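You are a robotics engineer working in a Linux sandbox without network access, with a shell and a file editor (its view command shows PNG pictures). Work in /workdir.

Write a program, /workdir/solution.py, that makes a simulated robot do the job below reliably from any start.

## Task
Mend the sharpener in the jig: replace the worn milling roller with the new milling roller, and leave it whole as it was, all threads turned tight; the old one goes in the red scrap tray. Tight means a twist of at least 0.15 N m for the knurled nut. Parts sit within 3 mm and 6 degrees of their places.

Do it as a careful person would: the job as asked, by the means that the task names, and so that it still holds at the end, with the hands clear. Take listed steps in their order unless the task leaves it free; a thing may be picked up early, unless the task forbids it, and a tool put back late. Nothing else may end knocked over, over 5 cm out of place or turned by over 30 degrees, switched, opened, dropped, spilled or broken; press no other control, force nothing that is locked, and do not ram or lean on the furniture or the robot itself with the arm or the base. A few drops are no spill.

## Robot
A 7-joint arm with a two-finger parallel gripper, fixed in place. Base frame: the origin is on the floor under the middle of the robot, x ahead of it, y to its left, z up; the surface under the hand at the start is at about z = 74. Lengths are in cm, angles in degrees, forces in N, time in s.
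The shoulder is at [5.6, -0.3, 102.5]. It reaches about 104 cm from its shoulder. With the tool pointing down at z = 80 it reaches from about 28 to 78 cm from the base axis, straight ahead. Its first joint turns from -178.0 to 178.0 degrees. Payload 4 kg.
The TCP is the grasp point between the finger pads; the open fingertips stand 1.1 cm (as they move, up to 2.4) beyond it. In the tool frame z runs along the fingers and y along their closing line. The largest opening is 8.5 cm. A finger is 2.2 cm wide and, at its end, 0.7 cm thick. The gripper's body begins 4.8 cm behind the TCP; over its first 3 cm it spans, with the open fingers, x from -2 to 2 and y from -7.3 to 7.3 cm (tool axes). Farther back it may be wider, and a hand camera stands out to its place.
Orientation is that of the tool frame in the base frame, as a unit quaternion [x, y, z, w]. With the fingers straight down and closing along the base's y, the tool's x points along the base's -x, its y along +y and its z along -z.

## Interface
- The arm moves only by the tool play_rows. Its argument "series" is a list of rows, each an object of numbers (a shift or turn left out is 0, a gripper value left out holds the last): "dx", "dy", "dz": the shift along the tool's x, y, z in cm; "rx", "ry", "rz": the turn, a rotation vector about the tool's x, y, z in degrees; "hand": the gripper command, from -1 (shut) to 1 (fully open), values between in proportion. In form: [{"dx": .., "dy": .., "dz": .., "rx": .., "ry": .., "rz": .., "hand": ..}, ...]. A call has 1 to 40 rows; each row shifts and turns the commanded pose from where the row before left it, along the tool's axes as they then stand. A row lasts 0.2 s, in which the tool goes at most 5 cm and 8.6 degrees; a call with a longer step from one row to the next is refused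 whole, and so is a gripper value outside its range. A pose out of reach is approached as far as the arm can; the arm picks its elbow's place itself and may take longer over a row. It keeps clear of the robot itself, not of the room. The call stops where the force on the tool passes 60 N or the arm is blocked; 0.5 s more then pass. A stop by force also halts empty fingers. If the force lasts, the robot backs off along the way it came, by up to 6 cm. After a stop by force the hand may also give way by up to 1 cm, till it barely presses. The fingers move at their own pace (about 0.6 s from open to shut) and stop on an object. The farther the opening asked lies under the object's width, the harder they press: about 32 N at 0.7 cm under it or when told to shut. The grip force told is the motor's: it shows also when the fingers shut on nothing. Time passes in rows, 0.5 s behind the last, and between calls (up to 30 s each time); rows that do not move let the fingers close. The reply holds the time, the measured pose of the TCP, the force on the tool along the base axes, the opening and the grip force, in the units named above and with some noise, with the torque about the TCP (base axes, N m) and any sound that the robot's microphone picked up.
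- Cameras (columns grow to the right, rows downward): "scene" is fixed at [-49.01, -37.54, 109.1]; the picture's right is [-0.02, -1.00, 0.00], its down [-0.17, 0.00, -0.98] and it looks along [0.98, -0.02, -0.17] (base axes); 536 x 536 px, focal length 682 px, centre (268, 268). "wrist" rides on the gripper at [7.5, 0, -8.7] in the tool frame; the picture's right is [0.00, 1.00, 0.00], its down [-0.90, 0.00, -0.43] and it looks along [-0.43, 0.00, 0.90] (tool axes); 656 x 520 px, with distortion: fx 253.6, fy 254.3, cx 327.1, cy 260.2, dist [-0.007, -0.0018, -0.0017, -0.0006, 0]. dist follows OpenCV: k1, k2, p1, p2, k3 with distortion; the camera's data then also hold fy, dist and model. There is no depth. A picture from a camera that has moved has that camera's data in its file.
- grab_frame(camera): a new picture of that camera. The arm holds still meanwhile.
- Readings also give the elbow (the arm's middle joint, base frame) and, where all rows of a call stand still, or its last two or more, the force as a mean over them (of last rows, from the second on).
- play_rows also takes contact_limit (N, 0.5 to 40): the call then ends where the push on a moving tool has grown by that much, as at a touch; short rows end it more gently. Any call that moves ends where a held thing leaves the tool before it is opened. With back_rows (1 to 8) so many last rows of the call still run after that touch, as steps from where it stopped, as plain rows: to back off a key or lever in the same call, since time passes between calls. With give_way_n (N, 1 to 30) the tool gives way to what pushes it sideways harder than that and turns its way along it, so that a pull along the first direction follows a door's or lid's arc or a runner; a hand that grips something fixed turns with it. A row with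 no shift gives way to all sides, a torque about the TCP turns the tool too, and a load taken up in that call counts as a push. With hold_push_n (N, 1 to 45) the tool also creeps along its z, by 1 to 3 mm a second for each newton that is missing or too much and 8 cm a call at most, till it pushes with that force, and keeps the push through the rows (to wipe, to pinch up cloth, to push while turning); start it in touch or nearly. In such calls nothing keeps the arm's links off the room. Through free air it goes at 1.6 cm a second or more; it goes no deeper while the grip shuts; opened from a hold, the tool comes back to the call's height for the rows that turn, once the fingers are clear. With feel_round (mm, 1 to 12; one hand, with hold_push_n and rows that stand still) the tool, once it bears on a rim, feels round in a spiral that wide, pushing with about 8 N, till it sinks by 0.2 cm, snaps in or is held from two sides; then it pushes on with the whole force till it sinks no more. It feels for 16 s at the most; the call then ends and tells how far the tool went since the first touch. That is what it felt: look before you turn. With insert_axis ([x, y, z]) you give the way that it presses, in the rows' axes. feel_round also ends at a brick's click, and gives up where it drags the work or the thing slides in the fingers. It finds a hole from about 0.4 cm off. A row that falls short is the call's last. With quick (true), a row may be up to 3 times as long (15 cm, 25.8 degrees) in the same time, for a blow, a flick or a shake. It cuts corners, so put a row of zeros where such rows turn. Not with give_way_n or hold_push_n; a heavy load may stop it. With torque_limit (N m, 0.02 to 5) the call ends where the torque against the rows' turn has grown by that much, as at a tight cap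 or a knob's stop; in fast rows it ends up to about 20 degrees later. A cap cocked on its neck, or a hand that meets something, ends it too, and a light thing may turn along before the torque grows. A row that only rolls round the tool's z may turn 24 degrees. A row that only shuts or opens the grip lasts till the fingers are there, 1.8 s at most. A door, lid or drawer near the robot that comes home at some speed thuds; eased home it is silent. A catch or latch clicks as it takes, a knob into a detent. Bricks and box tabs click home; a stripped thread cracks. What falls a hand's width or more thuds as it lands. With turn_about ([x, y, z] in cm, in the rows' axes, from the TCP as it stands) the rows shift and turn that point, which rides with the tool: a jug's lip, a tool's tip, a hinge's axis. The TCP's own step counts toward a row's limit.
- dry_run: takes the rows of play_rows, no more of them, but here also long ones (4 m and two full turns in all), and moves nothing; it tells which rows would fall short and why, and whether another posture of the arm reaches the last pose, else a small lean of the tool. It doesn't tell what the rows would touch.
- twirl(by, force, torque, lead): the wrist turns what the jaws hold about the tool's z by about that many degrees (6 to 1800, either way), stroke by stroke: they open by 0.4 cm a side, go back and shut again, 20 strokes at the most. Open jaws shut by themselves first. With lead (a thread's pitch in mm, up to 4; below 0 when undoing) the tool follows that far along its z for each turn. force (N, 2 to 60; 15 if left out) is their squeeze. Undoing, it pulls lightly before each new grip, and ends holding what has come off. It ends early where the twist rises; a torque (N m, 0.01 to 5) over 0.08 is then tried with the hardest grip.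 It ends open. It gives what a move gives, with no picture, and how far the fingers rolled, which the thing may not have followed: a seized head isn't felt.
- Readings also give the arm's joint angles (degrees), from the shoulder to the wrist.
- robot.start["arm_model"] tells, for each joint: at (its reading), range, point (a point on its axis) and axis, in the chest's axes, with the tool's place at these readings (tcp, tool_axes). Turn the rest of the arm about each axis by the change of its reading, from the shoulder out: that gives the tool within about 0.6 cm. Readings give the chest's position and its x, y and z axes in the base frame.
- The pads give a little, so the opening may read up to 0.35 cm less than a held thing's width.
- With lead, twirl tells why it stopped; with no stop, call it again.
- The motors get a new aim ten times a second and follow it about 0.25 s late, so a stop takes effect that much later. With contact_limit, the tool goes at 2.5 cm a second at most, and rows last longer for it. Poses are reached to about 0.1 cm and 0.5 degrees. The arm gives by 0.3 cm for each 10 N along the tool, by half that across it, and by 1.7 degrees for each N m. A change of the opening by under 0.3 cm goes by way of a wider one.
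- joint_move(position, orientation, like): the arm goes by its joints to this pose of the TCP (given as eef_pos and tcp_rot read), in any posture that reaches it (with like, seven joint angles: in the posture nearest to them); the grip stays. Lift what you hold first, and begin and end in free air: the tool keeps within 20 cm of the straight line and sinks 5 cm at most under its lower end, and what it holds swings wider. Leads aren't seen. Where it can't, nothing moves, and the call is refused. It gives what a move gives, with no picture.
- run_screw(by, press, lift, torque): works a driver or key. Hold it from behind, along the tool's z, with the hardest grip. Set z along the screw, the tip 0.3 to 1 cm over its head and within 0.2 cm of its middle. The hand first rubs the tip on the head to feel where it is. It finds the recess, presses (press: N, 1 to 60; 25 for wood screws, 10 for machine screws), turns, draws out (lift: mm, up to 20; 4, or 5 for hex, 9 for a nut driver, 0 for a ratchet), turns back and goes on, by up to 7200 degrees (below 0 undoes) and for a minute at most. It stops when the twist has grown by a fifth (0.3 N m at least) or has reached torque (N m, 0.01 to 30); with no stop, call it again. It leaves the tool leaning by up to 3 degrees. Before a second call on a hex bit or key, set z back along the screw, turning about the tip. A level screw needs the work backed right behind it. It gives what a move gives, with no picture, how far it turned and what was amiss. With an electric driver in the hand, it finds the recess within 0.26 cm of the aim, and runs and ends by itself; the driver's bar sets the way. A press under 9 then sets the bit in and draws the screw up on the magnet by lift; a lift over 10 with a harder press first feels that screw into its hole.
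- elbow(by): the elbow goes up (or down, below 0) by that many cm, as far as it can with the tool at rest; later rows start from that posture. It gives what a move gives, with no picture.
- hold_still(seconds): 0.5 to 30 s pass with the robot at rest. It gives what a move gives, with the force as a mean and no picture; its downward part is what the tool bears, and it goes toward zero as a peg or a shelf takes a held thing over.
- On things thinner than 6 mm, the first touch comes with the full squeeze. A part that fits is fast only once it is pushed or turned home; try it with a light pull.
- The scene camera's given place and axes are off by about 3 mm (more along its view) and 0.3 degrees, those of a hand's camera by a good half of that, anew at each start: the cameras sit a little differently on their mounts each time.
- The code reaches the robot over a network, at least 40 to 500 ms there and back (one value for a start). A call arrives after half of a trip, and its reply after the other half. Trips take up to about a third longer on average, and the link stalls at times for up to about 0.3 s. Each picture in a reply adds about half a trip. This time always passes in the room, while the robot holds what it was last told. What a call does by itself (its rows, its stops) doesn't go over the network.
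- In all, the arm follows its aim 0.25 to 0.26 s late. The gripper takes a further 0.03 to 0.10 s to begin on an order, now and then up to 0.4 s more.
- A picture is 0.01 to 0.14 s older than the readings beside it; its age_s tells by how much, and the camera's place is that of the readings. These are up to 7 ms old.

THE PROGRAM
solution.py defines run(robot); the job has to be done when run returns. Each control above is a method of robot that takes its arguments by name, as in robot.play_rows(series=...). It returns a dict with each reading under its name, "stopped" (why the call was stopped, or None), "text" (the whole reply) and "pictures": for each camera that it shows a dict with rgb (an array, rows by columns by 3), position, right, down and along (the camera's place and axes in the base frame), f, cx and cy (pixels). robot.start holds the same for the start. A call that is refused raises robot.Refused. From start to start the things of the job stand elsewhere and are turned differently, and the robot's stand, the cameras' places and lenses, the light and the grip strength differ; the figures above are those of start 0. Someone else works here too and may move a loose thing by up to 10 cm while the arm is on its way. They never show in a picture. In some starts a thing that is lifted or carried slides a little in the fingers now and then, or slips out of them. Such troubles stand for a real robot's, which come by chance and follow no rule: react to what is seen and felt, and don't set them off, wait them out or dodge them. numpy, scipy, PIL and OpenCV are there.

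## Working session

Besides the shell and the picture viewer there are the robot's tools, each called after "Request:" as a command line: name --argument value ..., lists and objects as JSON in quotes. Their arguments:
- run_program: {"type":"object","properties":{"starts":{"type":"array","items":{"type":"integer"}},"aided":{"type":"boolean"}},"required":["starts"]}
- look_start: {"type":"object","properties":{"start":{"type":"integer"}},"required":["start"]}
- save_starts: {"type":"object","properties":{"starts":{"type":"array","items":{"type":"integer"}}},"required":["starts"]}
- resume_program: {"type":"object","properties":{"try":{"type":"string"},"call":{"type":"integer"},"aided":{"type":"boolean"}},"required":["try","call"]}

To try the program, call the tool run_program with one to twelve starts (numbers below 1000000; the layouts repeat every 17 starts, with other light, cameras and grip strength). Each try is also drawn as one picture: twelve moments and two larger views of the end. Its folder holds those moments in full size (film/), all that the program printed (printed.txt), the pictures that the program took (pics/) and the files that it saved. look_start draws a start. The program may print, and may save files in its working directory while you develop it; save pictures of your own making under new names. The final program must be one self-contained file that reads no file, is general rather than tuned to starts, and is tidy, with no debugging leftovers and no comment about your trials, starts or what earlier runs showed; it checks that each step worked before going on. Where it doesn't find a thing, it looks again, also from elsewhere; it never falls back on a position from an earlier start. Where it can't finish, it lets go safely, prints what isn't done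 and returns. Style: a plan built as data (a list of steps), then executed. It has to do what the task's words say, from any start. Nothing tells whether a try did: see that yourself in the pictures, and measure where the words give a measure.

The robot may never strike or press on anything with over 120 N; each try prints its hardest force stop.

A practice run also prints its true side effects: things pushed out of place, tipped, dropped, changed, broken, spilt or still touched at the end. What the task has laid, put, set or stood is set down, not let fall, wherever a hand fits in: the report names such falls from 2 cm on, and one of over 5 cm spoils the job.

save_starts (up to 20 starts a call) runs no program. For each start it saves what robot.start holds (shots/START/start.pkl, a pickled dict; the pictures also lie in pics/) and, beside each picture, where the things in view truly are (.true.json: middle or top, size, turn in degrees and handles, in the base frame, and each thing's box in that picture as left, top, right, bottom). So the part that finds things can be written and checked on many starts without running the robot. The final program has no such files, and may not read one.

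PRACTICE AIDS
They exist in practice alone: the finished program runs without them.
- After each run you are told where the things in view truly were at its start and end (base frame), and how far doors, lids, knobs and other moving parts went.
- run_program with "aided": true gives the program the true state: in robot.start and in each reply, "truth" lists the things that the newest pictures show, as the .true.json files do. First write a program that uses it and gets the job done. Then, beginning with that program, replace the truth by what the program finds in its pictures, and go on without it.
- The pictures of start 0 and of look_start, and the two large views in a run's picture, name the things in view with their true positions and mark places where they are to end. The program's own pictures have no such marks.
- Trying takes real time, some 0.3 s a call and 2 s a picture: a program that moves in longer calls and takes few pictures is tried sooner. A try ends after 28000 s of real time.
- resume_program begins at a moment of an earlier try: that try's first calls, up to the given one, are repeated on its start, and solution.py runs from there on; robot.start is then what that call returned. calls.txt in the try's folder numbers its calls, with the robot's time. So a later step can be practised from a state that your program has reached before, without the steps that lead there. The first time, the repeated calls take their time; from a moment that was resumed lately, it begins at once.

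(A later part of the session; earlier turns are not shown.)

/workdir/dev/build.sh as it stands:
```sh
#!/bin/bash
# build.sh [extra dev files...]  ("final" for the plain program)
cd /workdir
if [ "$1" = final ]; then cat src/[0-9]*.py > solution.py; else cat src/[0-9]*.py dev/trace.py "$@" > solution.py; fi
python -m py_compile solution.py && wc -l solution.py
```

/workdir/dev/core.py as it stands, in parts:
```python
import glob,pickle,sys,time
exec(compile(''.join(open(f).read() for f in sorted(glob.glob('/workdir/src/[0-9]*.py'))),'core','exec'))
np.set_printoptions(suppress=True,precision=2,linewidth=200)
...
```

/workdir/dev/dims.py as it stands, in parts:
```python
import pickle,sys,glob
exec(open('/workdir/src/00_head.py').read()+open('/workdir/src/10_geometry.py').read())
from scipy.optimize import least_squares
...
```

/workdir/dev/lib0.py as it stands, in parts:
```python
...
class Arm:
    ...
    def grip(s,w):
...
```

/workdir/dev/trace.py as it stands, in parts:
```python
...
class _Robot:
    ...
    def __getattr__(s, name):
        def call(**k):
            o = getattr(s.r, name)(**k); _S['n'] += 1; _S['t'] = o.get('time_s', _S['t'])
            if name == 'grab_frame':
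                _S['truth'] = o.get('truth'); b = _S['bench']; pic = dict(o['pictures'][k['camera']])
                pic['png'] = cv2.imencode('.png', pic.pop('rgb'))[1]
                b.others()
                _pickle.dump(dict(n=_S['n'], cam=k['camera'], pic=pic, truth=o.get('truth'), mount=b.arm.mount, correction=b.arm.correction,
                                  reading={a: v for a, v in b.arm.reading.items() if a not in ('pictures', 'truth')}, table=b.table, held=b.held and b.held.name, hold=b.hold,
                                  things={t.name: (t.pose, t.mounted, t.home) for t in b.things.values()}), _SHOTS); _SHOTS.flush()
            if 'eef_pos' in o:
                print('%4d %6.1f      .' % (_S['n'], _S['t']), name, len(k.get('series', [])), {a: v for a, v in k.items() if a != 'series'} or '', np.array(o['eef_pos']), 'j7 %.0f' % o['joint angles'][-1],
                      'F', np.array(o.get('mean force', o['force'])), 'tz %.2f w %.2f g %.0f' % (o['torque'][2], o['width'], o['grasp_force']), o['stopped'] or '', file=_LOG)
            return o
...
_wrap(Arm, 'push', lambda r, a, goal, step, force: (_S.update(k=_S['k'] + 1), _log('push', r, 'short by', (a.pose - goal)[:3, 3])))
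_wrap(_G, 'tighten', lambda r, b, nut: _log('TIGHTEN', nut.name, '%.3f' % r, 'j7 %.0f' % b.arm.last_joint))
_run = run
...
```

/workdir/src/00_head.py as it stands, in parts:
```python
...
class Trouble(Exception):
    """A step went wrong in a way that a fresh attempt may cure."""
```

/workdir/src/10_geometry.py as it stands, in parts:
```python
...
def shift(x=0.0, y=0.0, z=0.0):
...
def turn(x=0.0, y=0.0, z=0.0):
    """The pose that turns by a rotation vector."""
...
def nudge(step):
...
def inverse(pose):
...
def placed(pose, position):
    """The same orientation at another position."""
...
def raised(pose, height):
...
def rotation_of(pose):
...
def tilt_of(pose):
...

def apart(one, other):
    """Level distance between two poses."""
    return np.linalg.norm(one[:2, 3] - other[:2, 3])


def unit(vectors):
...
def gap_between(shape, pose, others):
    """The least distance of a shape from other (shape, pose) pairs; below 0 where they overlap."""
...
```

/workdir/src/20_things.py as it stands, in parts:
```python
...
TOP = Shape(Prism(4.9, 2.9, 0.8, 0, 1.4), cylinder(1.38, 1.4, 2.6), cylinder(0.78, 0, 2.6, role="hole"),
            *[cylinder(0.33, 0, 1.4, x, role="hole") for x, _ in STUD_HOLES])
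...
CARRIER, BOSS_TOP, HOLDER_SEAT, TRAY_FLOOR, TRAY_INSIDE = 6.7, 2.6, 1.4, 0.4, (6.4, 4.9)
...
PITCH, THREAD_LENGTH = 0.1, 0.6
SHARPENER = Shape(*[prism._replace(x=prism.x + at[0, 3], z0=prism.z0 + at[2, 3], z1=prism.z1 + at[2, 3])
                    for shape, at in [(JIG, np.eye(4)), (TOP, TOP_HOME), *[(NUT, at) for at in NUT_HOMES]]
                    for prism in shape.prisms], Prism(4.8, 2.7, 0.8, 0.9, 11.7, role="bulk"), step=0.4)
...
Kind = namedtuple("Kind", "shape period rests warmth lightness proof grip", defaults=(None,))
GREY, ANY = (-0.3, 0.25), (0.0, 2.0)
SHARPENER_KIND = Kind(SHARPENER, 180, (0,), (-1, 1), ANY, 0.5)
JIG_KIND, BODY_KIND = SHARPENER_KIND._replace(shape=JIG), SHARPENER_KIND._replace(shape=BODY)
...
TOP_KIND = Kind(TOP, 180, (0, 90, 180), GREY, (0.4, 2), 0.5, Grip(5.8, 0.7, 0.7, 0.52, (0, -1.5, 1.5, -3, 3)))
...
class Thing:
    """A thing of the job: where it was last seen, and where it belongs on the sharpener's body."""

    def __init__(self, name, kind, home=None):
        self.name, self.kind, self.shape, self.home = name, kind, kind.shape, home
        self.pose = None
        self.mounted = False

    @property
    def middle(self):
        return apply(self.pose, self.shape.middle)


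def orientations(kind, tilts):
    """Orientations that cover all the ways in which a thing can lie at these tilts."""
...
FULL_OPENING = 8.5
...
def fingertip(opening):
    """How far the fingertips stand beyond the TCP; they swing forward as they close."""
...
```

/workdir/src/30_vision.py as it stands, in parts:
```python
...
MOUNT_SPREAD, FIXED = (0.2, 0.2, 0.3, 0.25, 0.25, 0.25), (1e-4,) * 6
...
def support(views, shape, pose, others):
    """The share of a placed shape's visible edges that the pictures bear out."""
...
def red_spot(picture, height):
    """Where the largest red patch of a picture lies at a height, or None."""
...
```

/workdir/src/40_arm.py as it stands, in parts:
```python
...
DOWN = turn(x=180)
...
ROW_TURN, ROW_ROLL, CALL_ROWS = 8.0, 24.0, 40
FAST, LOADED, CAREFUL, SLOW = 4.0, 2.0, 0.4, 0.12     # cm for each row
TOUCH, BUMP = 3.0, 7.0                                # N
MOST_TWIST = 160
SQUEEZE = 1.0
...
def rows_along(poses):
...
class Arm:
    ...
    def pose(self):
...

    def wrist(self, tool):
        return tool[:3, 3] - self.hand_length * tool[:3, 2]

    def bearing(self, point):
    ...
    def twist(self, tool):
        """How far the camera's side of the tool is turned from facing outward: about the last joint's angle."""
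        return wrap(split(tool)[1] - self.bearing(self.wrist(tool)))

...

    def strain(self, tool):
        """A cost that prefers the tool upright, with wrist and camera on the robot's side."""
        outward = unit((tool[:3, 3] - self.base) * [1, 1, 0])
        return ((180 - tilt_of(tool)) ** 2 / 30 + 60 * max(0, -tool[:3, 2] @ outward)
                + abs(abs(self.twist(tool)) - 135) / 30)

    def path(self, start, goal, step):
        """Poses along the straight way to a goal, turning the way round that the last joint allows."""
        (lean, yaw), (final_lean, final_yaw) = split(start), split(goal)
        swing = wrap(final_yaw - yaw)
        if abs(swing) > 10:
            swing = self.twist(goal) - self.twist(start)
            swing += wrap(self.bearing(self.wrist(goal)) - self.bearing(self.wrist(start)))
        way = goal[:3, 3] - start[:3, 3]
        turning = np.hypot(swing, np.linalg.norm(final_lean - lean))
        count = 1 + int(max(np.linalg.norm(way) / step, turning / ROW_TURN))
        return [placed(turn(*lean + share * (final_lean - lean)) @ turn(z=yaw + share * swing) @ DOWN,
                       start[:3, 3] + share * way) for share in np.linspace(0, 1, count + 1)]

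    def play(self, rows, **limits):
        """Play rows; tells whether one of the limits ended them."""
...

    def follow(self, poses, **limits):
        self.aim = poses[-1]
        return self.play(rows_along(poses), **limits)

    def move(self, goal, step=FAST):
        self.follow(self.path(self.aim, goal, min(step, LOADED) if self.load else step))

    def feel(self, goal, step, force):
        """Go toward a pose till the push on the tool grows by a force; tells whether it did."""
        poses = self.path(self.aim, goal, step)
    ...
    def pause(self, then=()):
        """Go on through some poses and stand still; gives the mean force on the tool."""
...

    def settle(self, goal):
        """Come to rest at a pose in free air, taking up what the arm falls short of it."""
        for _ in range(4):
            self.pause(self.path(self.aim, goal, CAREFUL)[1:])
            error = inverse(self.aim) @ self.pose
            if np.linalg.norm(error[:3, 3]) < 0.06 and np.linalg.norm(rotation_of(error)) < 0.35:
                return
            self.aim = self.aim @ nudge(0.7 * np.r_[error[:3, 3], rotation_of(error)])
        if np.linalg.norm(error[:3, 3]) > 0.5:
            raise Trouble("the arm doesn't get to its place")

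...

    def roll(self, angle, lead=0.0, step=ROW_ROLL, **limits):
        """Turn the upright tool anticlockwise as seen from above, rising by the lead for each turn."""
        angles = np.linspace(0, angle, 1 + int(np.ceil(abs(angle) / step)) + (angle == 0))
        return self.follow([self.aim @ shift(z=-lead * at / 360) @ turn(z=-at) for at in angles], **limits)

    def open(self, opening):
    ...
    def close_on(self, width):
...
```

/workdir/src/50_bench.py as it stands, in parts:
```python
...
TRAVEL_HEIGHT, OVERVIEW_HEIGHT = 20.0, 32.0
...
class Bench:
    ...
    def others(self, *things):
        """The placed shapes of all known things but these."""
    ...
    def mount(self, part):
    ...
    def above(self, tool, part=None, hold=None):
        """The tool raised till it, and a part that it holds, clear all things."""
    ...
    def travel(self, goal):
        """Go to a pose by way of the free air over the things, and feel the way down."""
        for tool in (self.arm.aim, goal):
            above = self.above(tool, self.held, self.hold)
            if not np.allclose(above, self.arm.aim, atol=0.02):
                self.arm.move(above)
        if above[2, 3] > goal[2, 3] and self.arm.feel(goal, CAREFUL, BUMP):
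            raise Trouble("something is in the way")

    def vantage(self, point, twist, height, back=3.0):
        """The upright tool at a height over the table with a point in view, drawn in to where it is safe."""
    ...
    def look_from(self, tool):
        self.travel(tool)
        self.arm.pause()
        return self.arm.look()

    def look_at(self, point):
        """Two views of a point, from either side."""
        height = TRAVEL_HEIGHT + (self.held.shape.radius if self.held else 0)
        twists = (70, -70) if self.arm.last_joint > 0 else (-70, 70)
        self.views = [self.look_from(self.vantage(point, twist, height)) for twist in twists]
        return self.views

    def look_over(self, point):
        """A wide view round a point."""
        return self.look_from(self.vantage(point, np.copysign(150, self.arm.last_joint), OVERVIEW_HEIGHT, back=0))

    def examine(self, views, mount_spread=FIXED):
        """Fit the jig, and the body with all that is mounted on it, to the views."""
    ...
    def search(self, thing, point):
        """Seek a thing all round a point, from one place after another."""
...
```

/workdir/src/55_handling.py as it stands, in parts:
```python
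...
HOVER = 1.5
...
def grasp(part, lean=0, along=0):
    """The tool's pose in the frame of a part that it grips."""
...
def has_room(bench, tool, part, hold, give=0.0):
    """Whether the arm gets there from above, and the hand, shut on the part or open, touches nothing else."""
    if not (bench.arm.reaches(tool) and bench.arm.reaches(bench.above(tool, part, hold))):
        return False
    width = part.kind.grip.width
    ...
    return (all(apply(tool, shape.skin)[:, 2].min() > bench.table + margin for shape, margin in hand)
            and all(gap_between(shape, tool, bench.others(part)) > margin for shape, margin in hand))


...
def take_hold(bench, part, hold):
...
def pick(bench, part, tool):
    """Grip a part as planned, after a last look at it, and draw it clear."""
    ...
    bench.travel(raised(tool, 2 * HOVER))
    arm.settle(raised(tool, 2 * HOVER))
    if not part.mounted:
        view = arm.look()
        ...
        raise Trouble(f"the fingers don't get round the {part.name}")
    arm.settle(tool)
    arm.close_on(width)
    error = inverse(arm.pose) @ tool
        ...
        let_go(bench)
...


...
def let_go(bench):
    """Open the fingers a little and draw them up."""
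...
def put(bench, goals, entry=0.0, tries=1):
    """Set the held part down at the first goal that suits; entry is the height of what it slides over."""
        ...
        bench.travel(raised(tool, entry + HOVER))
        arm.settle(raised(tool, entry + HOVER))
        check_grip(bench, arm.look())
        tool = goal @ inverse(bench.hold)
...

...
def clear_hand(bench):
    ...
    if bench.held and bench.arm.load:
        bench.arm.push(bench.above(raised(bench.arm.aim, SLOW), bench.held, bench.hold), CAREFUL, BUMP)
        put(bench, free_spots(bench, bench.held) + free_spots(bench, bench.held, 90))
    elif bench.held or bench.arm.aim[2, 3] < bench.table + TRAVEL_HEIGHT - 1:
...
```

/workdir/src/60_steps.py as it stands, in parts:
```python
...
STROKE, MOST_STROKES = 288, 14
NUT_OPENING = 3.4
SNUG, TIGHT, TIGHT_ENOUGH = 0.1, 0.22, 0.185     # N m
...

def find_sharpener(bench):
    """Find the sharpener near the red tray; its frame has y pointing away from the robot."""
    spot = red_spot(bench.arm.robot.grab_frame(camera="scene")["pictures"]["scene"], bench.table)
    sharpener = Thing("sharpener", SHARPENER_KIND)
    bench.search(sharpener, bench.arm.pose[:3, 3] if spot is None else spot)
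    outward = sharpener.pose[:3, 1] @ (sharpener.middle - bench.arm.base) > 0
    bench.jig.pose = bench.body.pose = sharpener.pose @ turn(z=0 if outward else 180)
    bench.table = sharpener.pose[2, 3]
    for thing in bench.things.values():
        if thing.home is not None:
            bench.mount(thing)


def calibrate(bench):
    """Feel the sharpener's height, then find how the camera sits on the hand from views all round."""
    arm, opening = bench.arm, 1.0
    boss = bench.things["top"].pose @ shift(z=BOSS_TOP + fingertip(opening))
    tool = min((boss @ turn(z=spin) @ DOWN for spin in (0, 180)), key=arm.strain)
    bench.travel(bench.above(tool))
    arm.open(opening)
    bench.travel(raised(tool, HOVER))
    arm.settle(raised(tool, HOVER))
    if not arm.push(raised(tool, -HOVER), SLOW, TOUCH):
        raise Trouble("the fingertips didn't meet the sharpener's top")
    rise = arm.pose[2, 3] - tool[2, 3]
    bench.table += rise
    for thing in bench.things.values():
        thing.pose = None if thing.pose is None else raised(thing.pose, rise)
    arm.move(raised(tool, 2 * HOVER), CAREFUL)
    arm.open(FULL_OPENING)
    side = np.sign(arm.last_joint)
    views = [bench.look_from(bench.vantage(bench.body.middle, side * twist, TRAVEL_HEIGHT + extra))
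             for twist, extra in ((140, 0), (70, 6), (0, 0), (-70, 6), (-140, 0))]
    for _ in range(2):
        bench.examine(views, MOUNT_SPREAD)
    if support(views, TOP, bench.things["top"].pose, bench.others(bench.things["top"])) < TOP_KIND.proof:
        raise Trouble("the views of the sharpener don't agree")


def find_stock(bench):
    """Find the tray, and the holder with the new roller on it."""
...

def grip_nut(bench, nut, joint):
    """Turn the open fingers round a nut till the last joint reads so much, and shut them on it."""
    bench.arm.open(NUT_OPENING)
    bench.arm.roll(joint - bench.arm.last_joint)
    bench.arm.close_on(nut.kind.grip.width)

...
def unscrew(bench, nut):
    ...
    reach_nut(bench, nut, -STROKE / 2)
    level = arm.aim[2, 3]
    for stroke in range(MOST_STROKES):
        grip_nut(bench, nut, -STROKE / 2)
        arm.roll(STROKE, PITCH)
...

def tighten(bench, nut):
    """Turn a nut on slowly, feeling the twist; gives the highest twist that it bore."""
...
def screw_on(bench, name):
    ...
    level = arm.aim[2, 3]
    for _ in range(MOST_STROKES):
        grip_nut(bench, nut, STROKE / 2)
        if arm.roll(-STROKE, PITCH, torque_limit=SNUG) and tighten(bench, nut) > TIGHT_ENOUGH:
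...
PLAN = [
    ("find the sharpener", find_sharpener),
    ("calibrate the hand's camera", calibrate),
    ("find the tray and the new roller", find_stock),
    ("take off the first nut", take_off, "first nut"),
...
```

```bash
cd /workdir && python - <<'EOF'
def sub(p,*pairs):
    p='/workdir/src/'+p; s=open(p).read()
    for a,b in pairs:
        if isinstance(a,tuple):
            i=s.index(a[0]); j=s.index(a[1],i) if a[1] else len(s); s=s[:i]+b+s[j:]
        else:
            assert a in s,a; s=s.replace(a,b)
    open(p,'w').write(s)
open('/workdir/dev/sub.py','w').write('''def sub(p,*pairs):
    p='/workdir/'+p if '/' in p else '/workdir/src/'+p; s=open(p).read()
    for a,b in pairs:
        if isinstance(a,tuple):
            i=s.index(a[0]); j=s.index(a[1],i) if a[1] else len(s); s=s[:i]+b+s[j:]
        else:
            assert a in s,a; s=s.replace(a,b)
    open(p,'w').write(s)
''')
sub('10_geometry.py',('''def apart(one''','''def within(pose, goal, distance, angle):
    error = inverse(goal) @ pose
    return np.linalg.norm(error[:3, 3]) < distance and np.linalg.norm(rotation_of(error)) < angle


def apart(one'''))
sub('40_arm.py',
 (('''    @property
    def last_joint''','    def wrist('),'''    @property
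    def side(self):
        """To which side the tool is twisted: 1 or -1."""
        return np.copysign(1, self.twist(self.aim))

'''),
 ('''is turned from facing outward: about the last joint's angle."""''','''is turned from facing outward."""'''),
 ('''    def strain(self''','''    def can_pass(self, *goals):
        """Whether the joints allow the way through these poses, as a dry run tells."""
        poses = [self.aim]
        for goal in goals:
            poses += self.path(poses[-1], goal, FAST)[::-3][::-1]
        return "would fall short" not in self.robot.dry_run(series=rows_along(poses)[:CALL_ROWS])

    def strain(self'''),
 ('turning the way round that the last joint allows','turning the way round that the wrist allows'),
 (('    def follow(self','    def move(self'),'''    def follow(self, poses, **limits):
        self.aim = poses[-1]
        stopped = self.play(rows_along(poses), **limits)
        if not within(self.pose, self.aim, 1.2, 6):
            self.aim = self.pose
            raise Trouble("the arm fell short of its way")
        return stopped

'''),
 (('    def settle(self','    def roll(self'),'''    def settle(self, goal, tolerance=0.06):
        """Get to a pose in free air, taking up what the arm falls short of its aim."""
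        for _ in range(4):
            if within(self.pose, goal, tolerance, 6 * tolerance):
                return
            lag = inverse(self.aim) @ self.pose
            self.aim = self.aim @ nudge(0.6 * np.r_[lag[:3, 3], rotation_of(lag)])
            self.move(goal, CAREFUL)

    def push(self, goal, step, force):
        """Go to a pose, on through brief knocks, unless a lasting force stands against it; tells whether one does."""
        free, way, reached = self.pause(), unit((goal - self.aim)[:3, 3]), -np.inf
        while way @ (goal - self.aim)[:3, 3] > 0 and self.feel(goal, step, force):
            felt = self.pause([shift(*force * YIELD * way) @ self.aim]) - free
            before, reached = reached, way @ self.pose[:3, 3]
            if -felt @ way > 0.6 * force or np.linalg.norm(felt) > force + BUMP or reached < before + 0.03:
                return True
        return (free - self.pause()) @ way > 0.6 * force

'''),
 ('MOST_TWIST = 160','YIELD = 0.05                                          # cm for each N\nMOST_TWIST = 160'),
 ("1 + int(np.ceil(abs(angle) / step)) + (angle == 0))","2 + int(abs(angle) / step - 1e-6))"),
)
sub('50_bench.py',
 ('if above[2, 3] > goal[2, 3] and','if above[2, 3] > goal[2, 3] + 0.05 and'),
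 ('''        self.arm.pause()
''',''),
 ('''        twists = (70, -70) if self.arm.last_joint > 0 else (-70, 70)
''','''        twists = (70 * self.arm.side, -70 * self.arm.side)
'''),
 ('np.copysign(150, self.arm.last_joint)','145 * self.arm.side'),
)
sub('55_handling.py',
 ('''            and all(gap_between(shape, tool, bench.others(part)) > margin for shape, margin in hand))''',
  '''            and all(gap_between(shape, tool, bench.others(part)) > margin for shape, margin in hand)
            and (tilt_of(tool) > 160 or bench.arm.can_pass(bench.above(tool, part, hold), tool)))'''),
 ('''    arm.settle(raised(tool, 2 * HOVER))
    if not part.mounted:''','''    arm.settle(raised(tool, 2 * HOVER), 0.15)
    if not part.mounted:'''),
 ('    arm.settle(tool)\n','    arm.settle(tool, 0.08)\n'),
 ('''        arm.settle(raised(tool, entry + HOVER))
''',''),
 ('''        bench.arm.push(bench.above(raised(bench.arm.aim, SLOW), bench.held, bench.hold), CAREFUL, BUMP)
        put(''','''        if bench.arm.push(bench.above(bench.arm.aim, bench.held, bench.hold), CAREFUL, BUMP):
            return let_go(bench)
        put('''),
)
sub('60_steps.py',
 (('def find_sharpener','def find_stock'),'''def find_sharpener(bench):
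    """Find the sharpener near the red tray; its frame has y pointing away from the robot."""
    for thing in bench.things.values():
        thing.pose = None
    spot = red_spot(bench.arm.robot.grab_frame(camera="scene")["pictures"]["scene"], bench.table)
    sharpener = Thing("sharpener", SHARPENER_KIND)
    bench.search(sharpener, bench.arm.pose[:3, 3] if spot is None else spot)
    outward = sharpener.pose[:3, 1] @ (sharpener.middle - bench.arm.base) > 0
    bench.jig.pose = bench.body.pose = sharpener.pose @ turn(z=0 if outward else 180)
    bench.table = sharpener.pose[2, 3]
    for thing in bench.things.values():
        if thing.home is not None:
            bench.mount(thing)


def feel_height(bench):
    """Touch the boss of the sharpener's top, and so learn how high everything stands."""
    arm, opening = bench.arm, 1.0
    boss = bench.things["top"].pose @ shift(z=BOSS_TOP + fingertip(opening))
    tool = min((boss @ turn(z=spin) @ DOWN for spin in (0, 180)), key=arm.strain)
    bench.travel(bench.above(tool))
    arm.open(opening)
    bench.travel(raised(tool, HOVER))
    if not arm.push(raised(tool, -HOVER), SLOW, TOUCH):
        raise Trouble("the fingertips didn't meet the sharpener's top")
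    rise = arm.pose[2, 3] + PAD_GIVE - tool[2, 3]
    bench.table += rise
    for thing in bench.things.values():
        thing.pose = None if thing.pose is None else raised(thing.pose, rise)
    arm.move(raised(tool, 2 * HOVER), CAREFUL)
    arm.open(FULL_OPENING)


def survey(bench):
    """Find the sharpener, and from views all round it, how the camera sits on the hand."""
    find_sharpener(bench)
    side, top = bench.arm.side, bench.things["top"]
    views = [bench.look_from(bench.vantage(bench.body.middle, side * twist, TRAVEL_HEIGHT + extra))
             for twist, extra in ((140, 0), (70, 6), (0, 0), (-70, 6), (-140, 0))]
    for _ in range(2):
        bench.examine(views, MOUNT_SPREAD)
    if support(views, TOP, top.pose, bench.others(top)) < TOP_KIND.proof:
        raise Trouble("the views of the sharpener don't agree")
    feel_height(bench)
    bench.examine(views, MOUNT_SPREAD)


'''),
 (('def grip_nut','def tighten'),'''def at_nut(bench, nut, twist):
    """The tool's pose, at a twist, round a nut that is home."""
    home = (bench.body.pose @ nut.home)[:3, 3]
    return placed(turn(z=bench.arm.bearing(home) + twist), home) @ grasp(nut)


def reach_nut(bench, nut, twist):
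    """Bring the open fingers down round a nut on its stud."""
    tool = at_nut(bench, nut, twist)
    bench.travel(bench.above(tool))
    bench.arm.open(NUT_OPENING + 0.6)
    bench.arm.settle(raised(tool, 2 * HOVER), 0.15)
    if bench.arm.feel(tool, CAREFUL, BUMP):
        raise Trouble(f"the fingers don't get round the {nut.name}")


def grip_nut(bench, nut, twist):
    """Let go of a nut on its stud, turn the fingers round it to a twist, and grip it anew."""
    arm = bench.arm
    arm.open(NUT_OPENING)
    arm.roll(twist - arm.twist(arm.aim))
    arm.settle(at_nut(bench, nut, twist), 0.14)
    arm.close_on(nut.kind.grip.width)


def unscrew(bench, nut):
    """Turn a nut till it comes off at a light pull; ends holding it."""
    arm = bench.arm
    reach_nut(bench, nut, -STROKE / 2)
    left = bench.body.pose[2, 3] + nut.home[2, 3] + THREAD_LENGTH - nut.pose[2, 3]
    for _ in range(MOST_STROKES):
        grip_nut(bench, nut, -STROKE / 2)
        arm.roll(STROKE, PITCH)
        left -= STROKE / 360 * PITCH
        level = arm.aim
        if left < 0 and not arm.push(raised(level, HOVER), SLOW, TOUCH):
            return take_hold(bench, nut, inverse(grasp(nut)) @ shift(z=THREAD_LENGTH - PITCH))
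        if left < 0:
            arm.move(level, SLOW)
    raise Trouble(f"the {nut.name} doesn't come off")


'''),
 ('''    level = arm.aim[2, 3]
    for _ in range(MOST_STROKES):
        grip_nut(bench, nut, STROKE / 2)''','''    for _ in range(MOST_STROKES):
        grip_nut(bench, nut, STROKE / 2)'''),
 ('''        arm.open(NUT_OPENING)
        arm.move(raised(arm.aim, level - arm.aim[2, 3]), SLOW)
''',''),
 ('''    ("find the sharpener", find_sharpener),
    ("calibrate the hand's camera", calibrate),
''','''    ("survey the sharpener", survey),
'''),
 ('NUT_OPENING = 3.4','NUT_OPENING, PAD_GIVE = 3.4, 0.05'),
)
sub('20_things.py',('SHARPENER_KIND = Kind(SHARPENER, 180, (0,), (-1, 1), ANY, 0.5)','SHARPENER_KIND = Kind(SHARPENER, 180, (0,), (-1, 1), ANY, 0.35)'))
sub('dev/trace.py',("'j7 %.0f' % b.arm.last_joint","'twist %.0f' % b.arm.twist(b.arm.aim)"),("o['stopped'] or '', file","(o['stopped'] or '')[:50], file"),
 ("'j7 %.0f' % o['joint angles'][-1],","'j3 %.0f j7 %.0f' % tuple(o['joint angles'][2::4]),"))
EOF
dev/build.sh
```

```text
1456 solution.py
Traceback (most recent call last):
  File "<stdin>", line 204, in <module>
  File "<stdin>", line 2, in sub
FileNotFoundError: [Errno 2] No such file or directory: '/workdir/src/dev/trace.py'
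```

Request:
run_program --starts '[0,3,4,5,6,8,9,11]' --aided true

```text
start 0: the program ran to its end; ended at 1136 s after 1458 calls; force stops 0; side effects: sm nut0 is still touched; picture: runs/015_start0/film.png
truly, at the start (base frame, cm): new milling roller middle [18.8, -51.5, 78.3], turned -140.0 degrees; ring gear middle [39.6, -38.2, 85.3], turned -135.0 degrees; sharpener top middle [39.6, -38.2, 87.0], turned -135.0 degrees; knurled nut middle [42.4, -35.3, 88.3], turned -135.0 degrees; knurled nut middle [36.8, -41.0, 88.3], turned -135.0 degrees; worn milling roller middle [38.8, -37.4, 83.6], turned -135.0 degrees; red scrap tray top [29.7, -56.6, 74.4], turned -135.0 degrees; sharpener body middle [39.6, -38.2, 81.5], turned -135.0 degrees; roller holder middle [18.8, -51.5, 75.6], turned -140.0 degrees
truly, at the end (base frame, cm): new milling roller middle [38.9, -37.3, 83.6], turned 168.0 degrees; ring gear middle [39.6, -38.1, 85.3], turned -136.0 degrees; sharpener top middle [39.6, -38.1, 87.0], turned -135.0 degrees; knurled nut middle [42.4, -35.3, 88.3], turned 37.0 degrees; knurled nut middle [39.5, -18.4, 75.2], turned 33.0 degrees; worn milling roller middle [29.6, -56.4, 77.3], turned -41.0 degrees; red scrap tray top [29.7, -56.6, 74.4], turned -135.0 degrees; sharpener body middle [39.6, -38.1, 81.6], turned -136.0 degrees; scrap tray middle [29.7, -56.6, 75.4], turned -135.0 degrees; roller holder middle [18.8, -51.4, 75.6], turned -140.0 degrees; leaflet middle [63.2, -68.1, 87.3], turned -141.0 degrees
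take off the ring gear: the ring gear can't be gripped where it lies
take off the ring gear: the ring gear can't be gripped where it lies
put on the ring gear: the part slipped out of the fingers
ew_on
    if arm.roll(-STROKE, PITCH, torque_limit=SNUG) and tighten(bench, nut) > TIGHT_ENOUGH:
                                                       ~~~~~~~^^^^^^^^^^^^
  File "solution.py", line 1430, in g
    if after: after(r, *a, **k)
              ~~~~~^^^^^^^^^^^^
  File "solution.py", line 1450, in <lambda>
    _wrap(_G, 'tighten', lambda r, b, nut: _log('TIGHTEN', nut.name, '%.3f' % r, 'j7 %.0f' % b.arm.last_joint))
                                                                                             ^^^^^^^^^^^^^^^^
AttributeError: 'Arm' object has no attribute 'last_joint'

start 3: the program ran to its end; ended at 780 s after 1315 calls; force stops 0; side effects: none; picture: runs/015_start3/film.png
truly, at the start (base frame, cm): new milling roller middle [11.3, -47.1, 78.3], turned -135.0 degrees; ring gear middle [32.5, -45.2, 85.3], turned -135.0 degrees; sharpener top middle [32.5, -45.2, 87.0], turned -135.0 degrees; knurled nut middle [35.4, -42.4, 88.3], turned -135.0 degrees; knurled nut middle [29.7, -48.1, 88.3], turned -135.0 degrees; worn milling roller middle [31.8, -44.5, 83.6], turned -135.0 degrees; red scrap tray top [22.6, -63.6, 74.4], turned -135.0 degrees; sharpener body middle [32.5, -45.2, 81.5], turned -135.0 degrees; roller holder middle [11.3, -47.1, 75.6], turned -135.0 degrees
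truly, at the end (base frame, cm): new milling roller middle [11.3, -47.1, 78.3], turned -135.0 degrees; ring gear middle [32.6, -45.2, 85.3], turned -135.0 degrees; sharpener top middle [32.6, -45.2, 87.0], turned -135.0 degrees; knurled nut middle [40.9, -28.1, 75.2], turned 17.0 degrees; knurled nut middle [39.5, -21.1, 75.2], turned 33.0 degrees; worn milling roller middle [31.8, -44.4, 83.6], turned -135.0 degrees; red scrap tray top [22.6, -63.6, 74.4], turned -135.0 degrees; sharpener body middle [32.6, -45.2, 81.5], turned -135.0 degrees; leaflet middle [56.1, -52.0, 87.3], turned -135.0 degrees; roller holder middle [11.3, -47.1, 75.6], turned -135.0 degrees; scrap tray middle [22.6, -63.6, 75.4], turned -135.0 degrees
take off the top: the top can't be gripped where it lies
take off the top: the top can't be gripped where it lies
take off the top: the top can't be gripped where it lies
take off the top: the top can't be gripped where it lies
take off the top: the top can't be gripped where it lies
take off the top: the top can't be gripped where it lies
Not done: take off the top; take off the ring gear; find the worn roller; put the worn roller in the tray; put in the new roller; put on the ring gear; put on the top; screw on the first nut; screw on the second nut; see that the worn roller is still in the tray

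start 4: the program ran to its end; ended at 951 s after 2238 calls; force stops 0; side effects: none; picture: runs/015_start4/film.png
truly, at the start (base frame, cm): new milling roller middle [22.7, -56.8, 78.3], turned -100.0 degrees; ring gear middle [39.6, -52.3, 85.3], turned -135.0 degrees; sharpener top middle [39.6, -52.3, 87.0], turned -135.0 degrees; knurled nut middle [42.4, -49.5, 88.3], turned -135.0 degrees; knurled nut middle [36.8, -55.1, 88.3], turned -135.0 degrees; worn milling roller middle [38.8, -51.5, 83.6], turned -135.0 degrees; red scrap tray top [29.7, -70.7, 74.4], turned -135.0 degrees
truly, at the end (base frame, cm): new milling roller middle [22.7, -56.8, 78.3], turned -100.0 degrees; ring gear middle [39.6, -52.3, 85.3], turned -134.0 degrees; sharpener top middle [51.0, -23.9, 75.3], turned -135.0 degrees; knurled nut middle [48.1, -35.4, 75.2], turned 14.0 degrees; knurled nut middle [41.0, -31.1, 75.2], turned 16.0 degrees; worn milling roller middle [38.8, -51.6, 83.6], turned -134.0 degrees; red scrap tray top [29.7, -70.7, 74.4], turned -135.0 degrees; sharpener body middle [39.6, -52.3, 81.5], turned -134.0 degrees; leaflet middle [61.5, -57.4, 87.3], turned -131.0 degrees; roller holder middle [22.7, -56.8, 75.6], turned -100.0 degrees; scrap tray middle [29.7, -70.7, 75.4], turned -135.0 degrees
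take off the ring gear: the ring gear can't be gripped where it lies
take off the ring gear: the ring gear can't be gripped where it lies
take off the ring gear: the ring gear can't be gripped where it lies
take off the ring gear: the ring gear can't be gripped where it lies
take off the ring gear: the ring gear can't be gripped where it lies
take off the ring gear: the ring gear can't be gripped where it lies
Not done: take off the ring gear; find the worn roller; put the worn roller in the tray; put in the new roller; put on the ring gear; put on the top; screw on the first nut; screw on the second nut; see that the worn roller is still in the tray

start 5: the program ran to its end; ended at 1534 s after 2886 calls; force stops 0; side effects: none; picture: runs/015_start5/film.png
truly, at the start (base frame, cm): new milling roller middle [27.7, -49.2, 78.3], turned -126.0 degrees; ring gear middle [43.1, -41.7, 85.3], turned -135.0 degrees; sharpener top middle [43.1, -41.7, 87.0], turned -135.0 degrees; knurled nut middle [46.0, -38.9, 88.3], turned -135.0 degrees; knurled nut middle [40.3, -44.5, 88.3], turned -135.0 degrees; worn milling roller middle [42.4, -40.9, 83.6], turned -135.0 degrees; red scrap tray top [33.2, -60.1, 74.4], turned -135.0 degrees; sharpener body middle [43.1, -41.7, 81.5], turned -135.0 degrees
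truly, at the end (base frame, cm): new milling roller middle [27.7, -49.2, 78.3], turned -126.0 degrees; ring gear middle [43.1, -41.7, 85.3], turned -135.0 degrees; sharpener top middle [60.0, -27.5, 75.3], turned -135.0 degrees; knurled nut middle [50.1, -23.3, 75.2], turned 10.0 degrees; knurled nut middle [42.9, -21.7, 75.2], turned 33.0 degrees; worn milling roller middle [42.3, -41.0, 83.6], turned -135.0 degrees; red scrap tray top [33.2, -60.1, 74.4], turned -135.0 degrees; sharpener body middle [43.1, -41.7, 81.5], turned -135.0 degrees; roller holder middle [27.7, -49.2, 75.6], turned -126.0 degrees; scrap tray middle [33.2, -60.1, 75.4], turned -135.0 degrees; leaflet middle [70.3, -59.0, 87.3], turned -122.0 degrees
take off the ring gear: the ring gear can't be gripped where it lies
take off the ring gear: the ring gear can't be gripped where it lies
take off the ring gear: the ring gear can't be gripped where it lies
take off the ring gear: the ring gear can't be gripped where it lies
take off the ring gear: the ring gear can't be gripped where it lies
take off the ring gear: the ring gear can't be gripped where it lies
Not done: take off the ring gear; find the worn roller; put the worn roller in the tray; put in the new roller; put on the ring gear; put on the top; screw on the first nut; screw on the second nut; see that the worn roller is still in the tray

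start 6: the program ran to its end; ended at 769 s after 2422 calls; force stops 0; side effects: none; picture: runs/015_start6/film.png
truly, at the start (base frame, cm): new milling roller middle [32.2, -56.9, 78.3], turned -170.0 degrees; ring gear middle [50.2, -48.8, 85.3], turned -135.0 degrees; sharpener top middle [50.2, -48.8, 87.0], turned -135.0 degrees; knurled nut middle [53.0, -46.0, 88.3], turned -135.0 degrees; knurled nut middle [47.4, -51.6, 88.3], turned -135.0 degrees; worn milling roller middle [49.4, -48.0, 83.6], turned -135.0 degrees; red scrap tray top [40.3, -67.2, 74.4], turned -135.0 degrees
truly, at the end (base frame, cm): new milling roller middle [32.2, -56.9, 78.3], turned -170.0 degrees; ring gear middle [50.2, -48.8, 85.3], turned -134.0 degrees; sharpener top middle [67.1, -34.6, 75.3], turned 135.0 degrees; knurled nut middle [57.3, -30.3, 75.2], turned 15.0 degrees; knurled nut middle [50.2, -28.9, 75.2], turned 25.0 degrees; worn milling roller middle [49.4, -48.0, 83.6], turned -135.0 degrees; red scrap tray top [40.3, -67.2, 74.4], turned -135.0 degrees; sharpener body middle [50.2, -48.8, 81.5], turned -135.0 degrees; roller holder middle [32.2, -56.9, 75.6], turned -170.0 degrees; scrap tray middle [40.3, -67.2, 75.4], turned -135.0 degrees; leaflet middle [70.1, -77.1, 87.3], turned -141.0 degrees
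take off the top: the top can't be gripped where it lies
take off the ring gear: the ring gear can't be gripped where it lies
take off the ring gear: the ring gear can't be gripped where it lies
take off the ring gear: the ring gear can't be gripped where it lies
take off the ring gear: the ring gear can't be gripped where it lies
take off the ring gear: the ring gear can't be gripped where it lies
take off the ring gear: the ring gear can't be gripped where it lies
Not done: take off the ring gear; find the worn roller; put the worn roller in the tray; put in the new roller; put on the ring gear; put on the top; screw on the first nut; screw on the second nut; see that the worn roller is still in the tray

start 8: the program ran to its end; ended at 1092 s after 592 calls; force stops 0; side effects: sm lid is still touched; picture: runs/015_start8/film.png
truly, at the start (base frame, cm): new milling roller middle [17.6, -52.5, 78.3], turned -133.0 degrees; ring gear middle [36.1, -55.9, 85.3], turned -135.0 degrees; sharpener top middle [36.1, -55.9, 87.0], turned -135.0 degrees; knurled nut middle [38.9, -53.0, 88.3], turned -135.0 degrees; knurled nut middle [33.2, -58.7, 88.3], turned -135.0 degrees; worn milling roller middle [35.3, -55.1, 83.6], turned -135.0 degrees; red scrap tray top [26.2, -74.2, 74.4], turned -135.0 degrees; roller holder middle [17.6, -52.5, 75.6], turned -133.0 degrees
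truly, at the end (base frame, cm): new milling roller middle [35.2, -55.1, 83.6], turned -103.0 degrees; ring gear middle [36.0, -55.9, 85.3], turned -135.0 degrees; sharpener top middle [35.7, -55.9, 93.0], turned -135.0 degrees; knurled nut middle [44.4, -38.7, 75.2], turned 17.0 degrees; knurled nut middle [37.2, -34.5, 75.2], turned 19.0 degrees; worn milling roller middle [25.7, -74.7, 77.3], turned 160.0 degrees; red scrap tray top [26.2, -74.3, 74.4], turned -135.0 degrees; sharpener body middle [36.0, -55.9, 81.5], turned -135.0 degrees; roller holder middle [17.5, -52.5, 75.6], turned -133.0 degrees; scrap tray middle [26.2, -74.3, 75.4], turned -135.0 degrees; leaflet middle [54.5, -80.3, 87.3], turned -119.0 degrees
put on the top: the top doesn't go down to its place
put on the top: the top can't be set down as it is held
put on the top: the top can't be set down as it is held
put on the top: the top can't be set down as it is held
put on the top: the top can't be set down as it is held
put on the top: the top can't be set down as it is held
clear the hand: the top can't be set down as it is held
clear the hand: the top can't be set down as it is held
clear the hand: the top can't be set down as it is held
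clear the hand: the top can't be set down as it is held
clear the hand: the top can't be set down as it is held
clear the hand: the top can't be set down as it is held
Not done: put on the top; screw on the first nut; screw on the second nut; see that the worn roller is still in the tray

start 9: the program ran to its end; ended at 783 s after 2333 calls; force stops 0; side effects: none; picture: runs/015_start9/film.png
truly, at the start (base frame, cm): new milling roller middle [22.4, -53.0, 78.3], turned -112.0 degrees; ring gear middle [39.6, -52.3, 85.3], turned -135.0 degrees; sharpener top middle [39.6, -52.3, 87.0], turned -135.0 degrees; knurled nut middle [42.4, -49.5, 88.3], turned -135.0 degrees; knurled nut middle [36.8, -55.2, 88.3], turned -135.0 degrees; worn milling roller middle [38.8, -51.5, 83.6], turned -135.0 degrees; red scrap tray top [29.7, -70.7, 74.4], turned -135.0 degrees; roller holder middle [22.4, -53.0, 75.6], turned -112.0 degrees
truly, at the end (base frame, cm): new milling roller middle [22.4, -53.0, 78.3], turned -112.0 degrees; ring gear middle [39.6, -52.2, 85.3], turned -135.0 degrees; sharpener top middle [50.6, -23.8, 75.3], turned -135.0 degrees; knurled nut middle [43.7, -33.8, 75.2], turned 16.0 degrees; knurled nut middle [50.7, -35.1, 75.2], turned 19.0 degrees; worn milling roller middle [38.8, -51.5, 83.6], turned -135.0 degrees; sharpener body middle [39.6, -52.3, 81.5], turned -135.0 degrees; roller holder middle [22.4, -53.0, 75.6], turned -112.0 degrees; scrap tray middle [29.7, -70.7, 75.4], turned -135.0 degrees; leaflet middle [58.3, -74.9, 87.3], turned -144.0 degrees
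take off the ring gear: the ring gear can't be gripped where it lies
take off the ring gear: the ring gear can't be gripped where it lies
take off the ring gear: the ring gear can't be gripped where it lies
take off the ring gear: the ring gear can't be gripped where it lies
take off the ring gear: the ring gear can't be gripped where it lies
take off the ring gear: the ring gear can't be gripped where it lies
Not done: take off the ring gear; find the worn roller; put the worn roller in the tray; put in the new roller; put on the ring gear; put on the top; screw on the first nut; screw on the second nut; see that the worn roller is still in the tray

start 11: the program ran to its end; ended at 757 s after 2887 calls; force stops 0; side effects: none; picture: runs/015_start11/film.png
truly, at the start (base frame, cm): new milling roller middle [25.2, -47.2, 78.3], turned -106.0 degrees; ring gear middle [39.6, -45.3, 85.3], turned -135.0 degrees; sharpener top middle [39.6, -45.3, 87.0], turned -135.0 degrees; knurled nut middle [42.4, -42.4, 88.3], turned -135.0 degrees; knurled nut middle [36.8, -48.1, 88.3], turned -135.0 degrees; worn milling roller middle [38.8, -44.5, 83.6], turned -135.0 degrees; red scrap tray top [29.7, -63.6, 74.4], turned -135.0 degrees; sharpener body middle [39.6, -45.3, 81.5], turned -135.0 degrees; roller holder middle [25.2, -47.2, 75.6], turned -106.0 degrees
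truly, at the end (base frame, cm): new milling roller middle [25.2, -47.2, 78.3], turned -106.0 degrees; ring gear middle [39.6, -45.2, 85.3], turned -134.0 degrees; sharpener top middle [50.9, -16.9, 75.3], turned -135.0 degrees; knurled nut middle [48.0, -28.2, 75.2], turned 23.0 degrees; knurled nut middle [40.9, -23.9, 75.2], turned 33.0 degrees; worn milling roller middle [38.8, -44.5, 83.6], turned -134.0 degrees; sharpener body middle [39.6, -45.3, 81.5], turned -134.0 degrees; roller holder middle [25.2, -47.2, 75.6], turned -106.0 degrees; leaflet middle [65.4, -57.2, 87.3], turned -143.0 degrees; scrap tray middle [29.7, -63.6, 75.4], turned -135.0 degrees
take off the ring gear: the ring gear can't be gripped where it lies
take off the ring gear: the ring gear can't be gripped where it lies
take off the ring gear: the ring gear can't be gripped where it lies
take off the ring gear: the ring gear can't be gripped where it lies
take off the ring gear: the ring gear can't be gripped where it lies
take off the ring gear: the ring gear can't be gripped where it lies
Not done: take off the ring gear; find the worn roller; put the worn roller in the tray; put in the new roller; put on the ring gear; put on the top; screw on the first nut; screw on the second nut; see that the worn roller is still in the tray
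```

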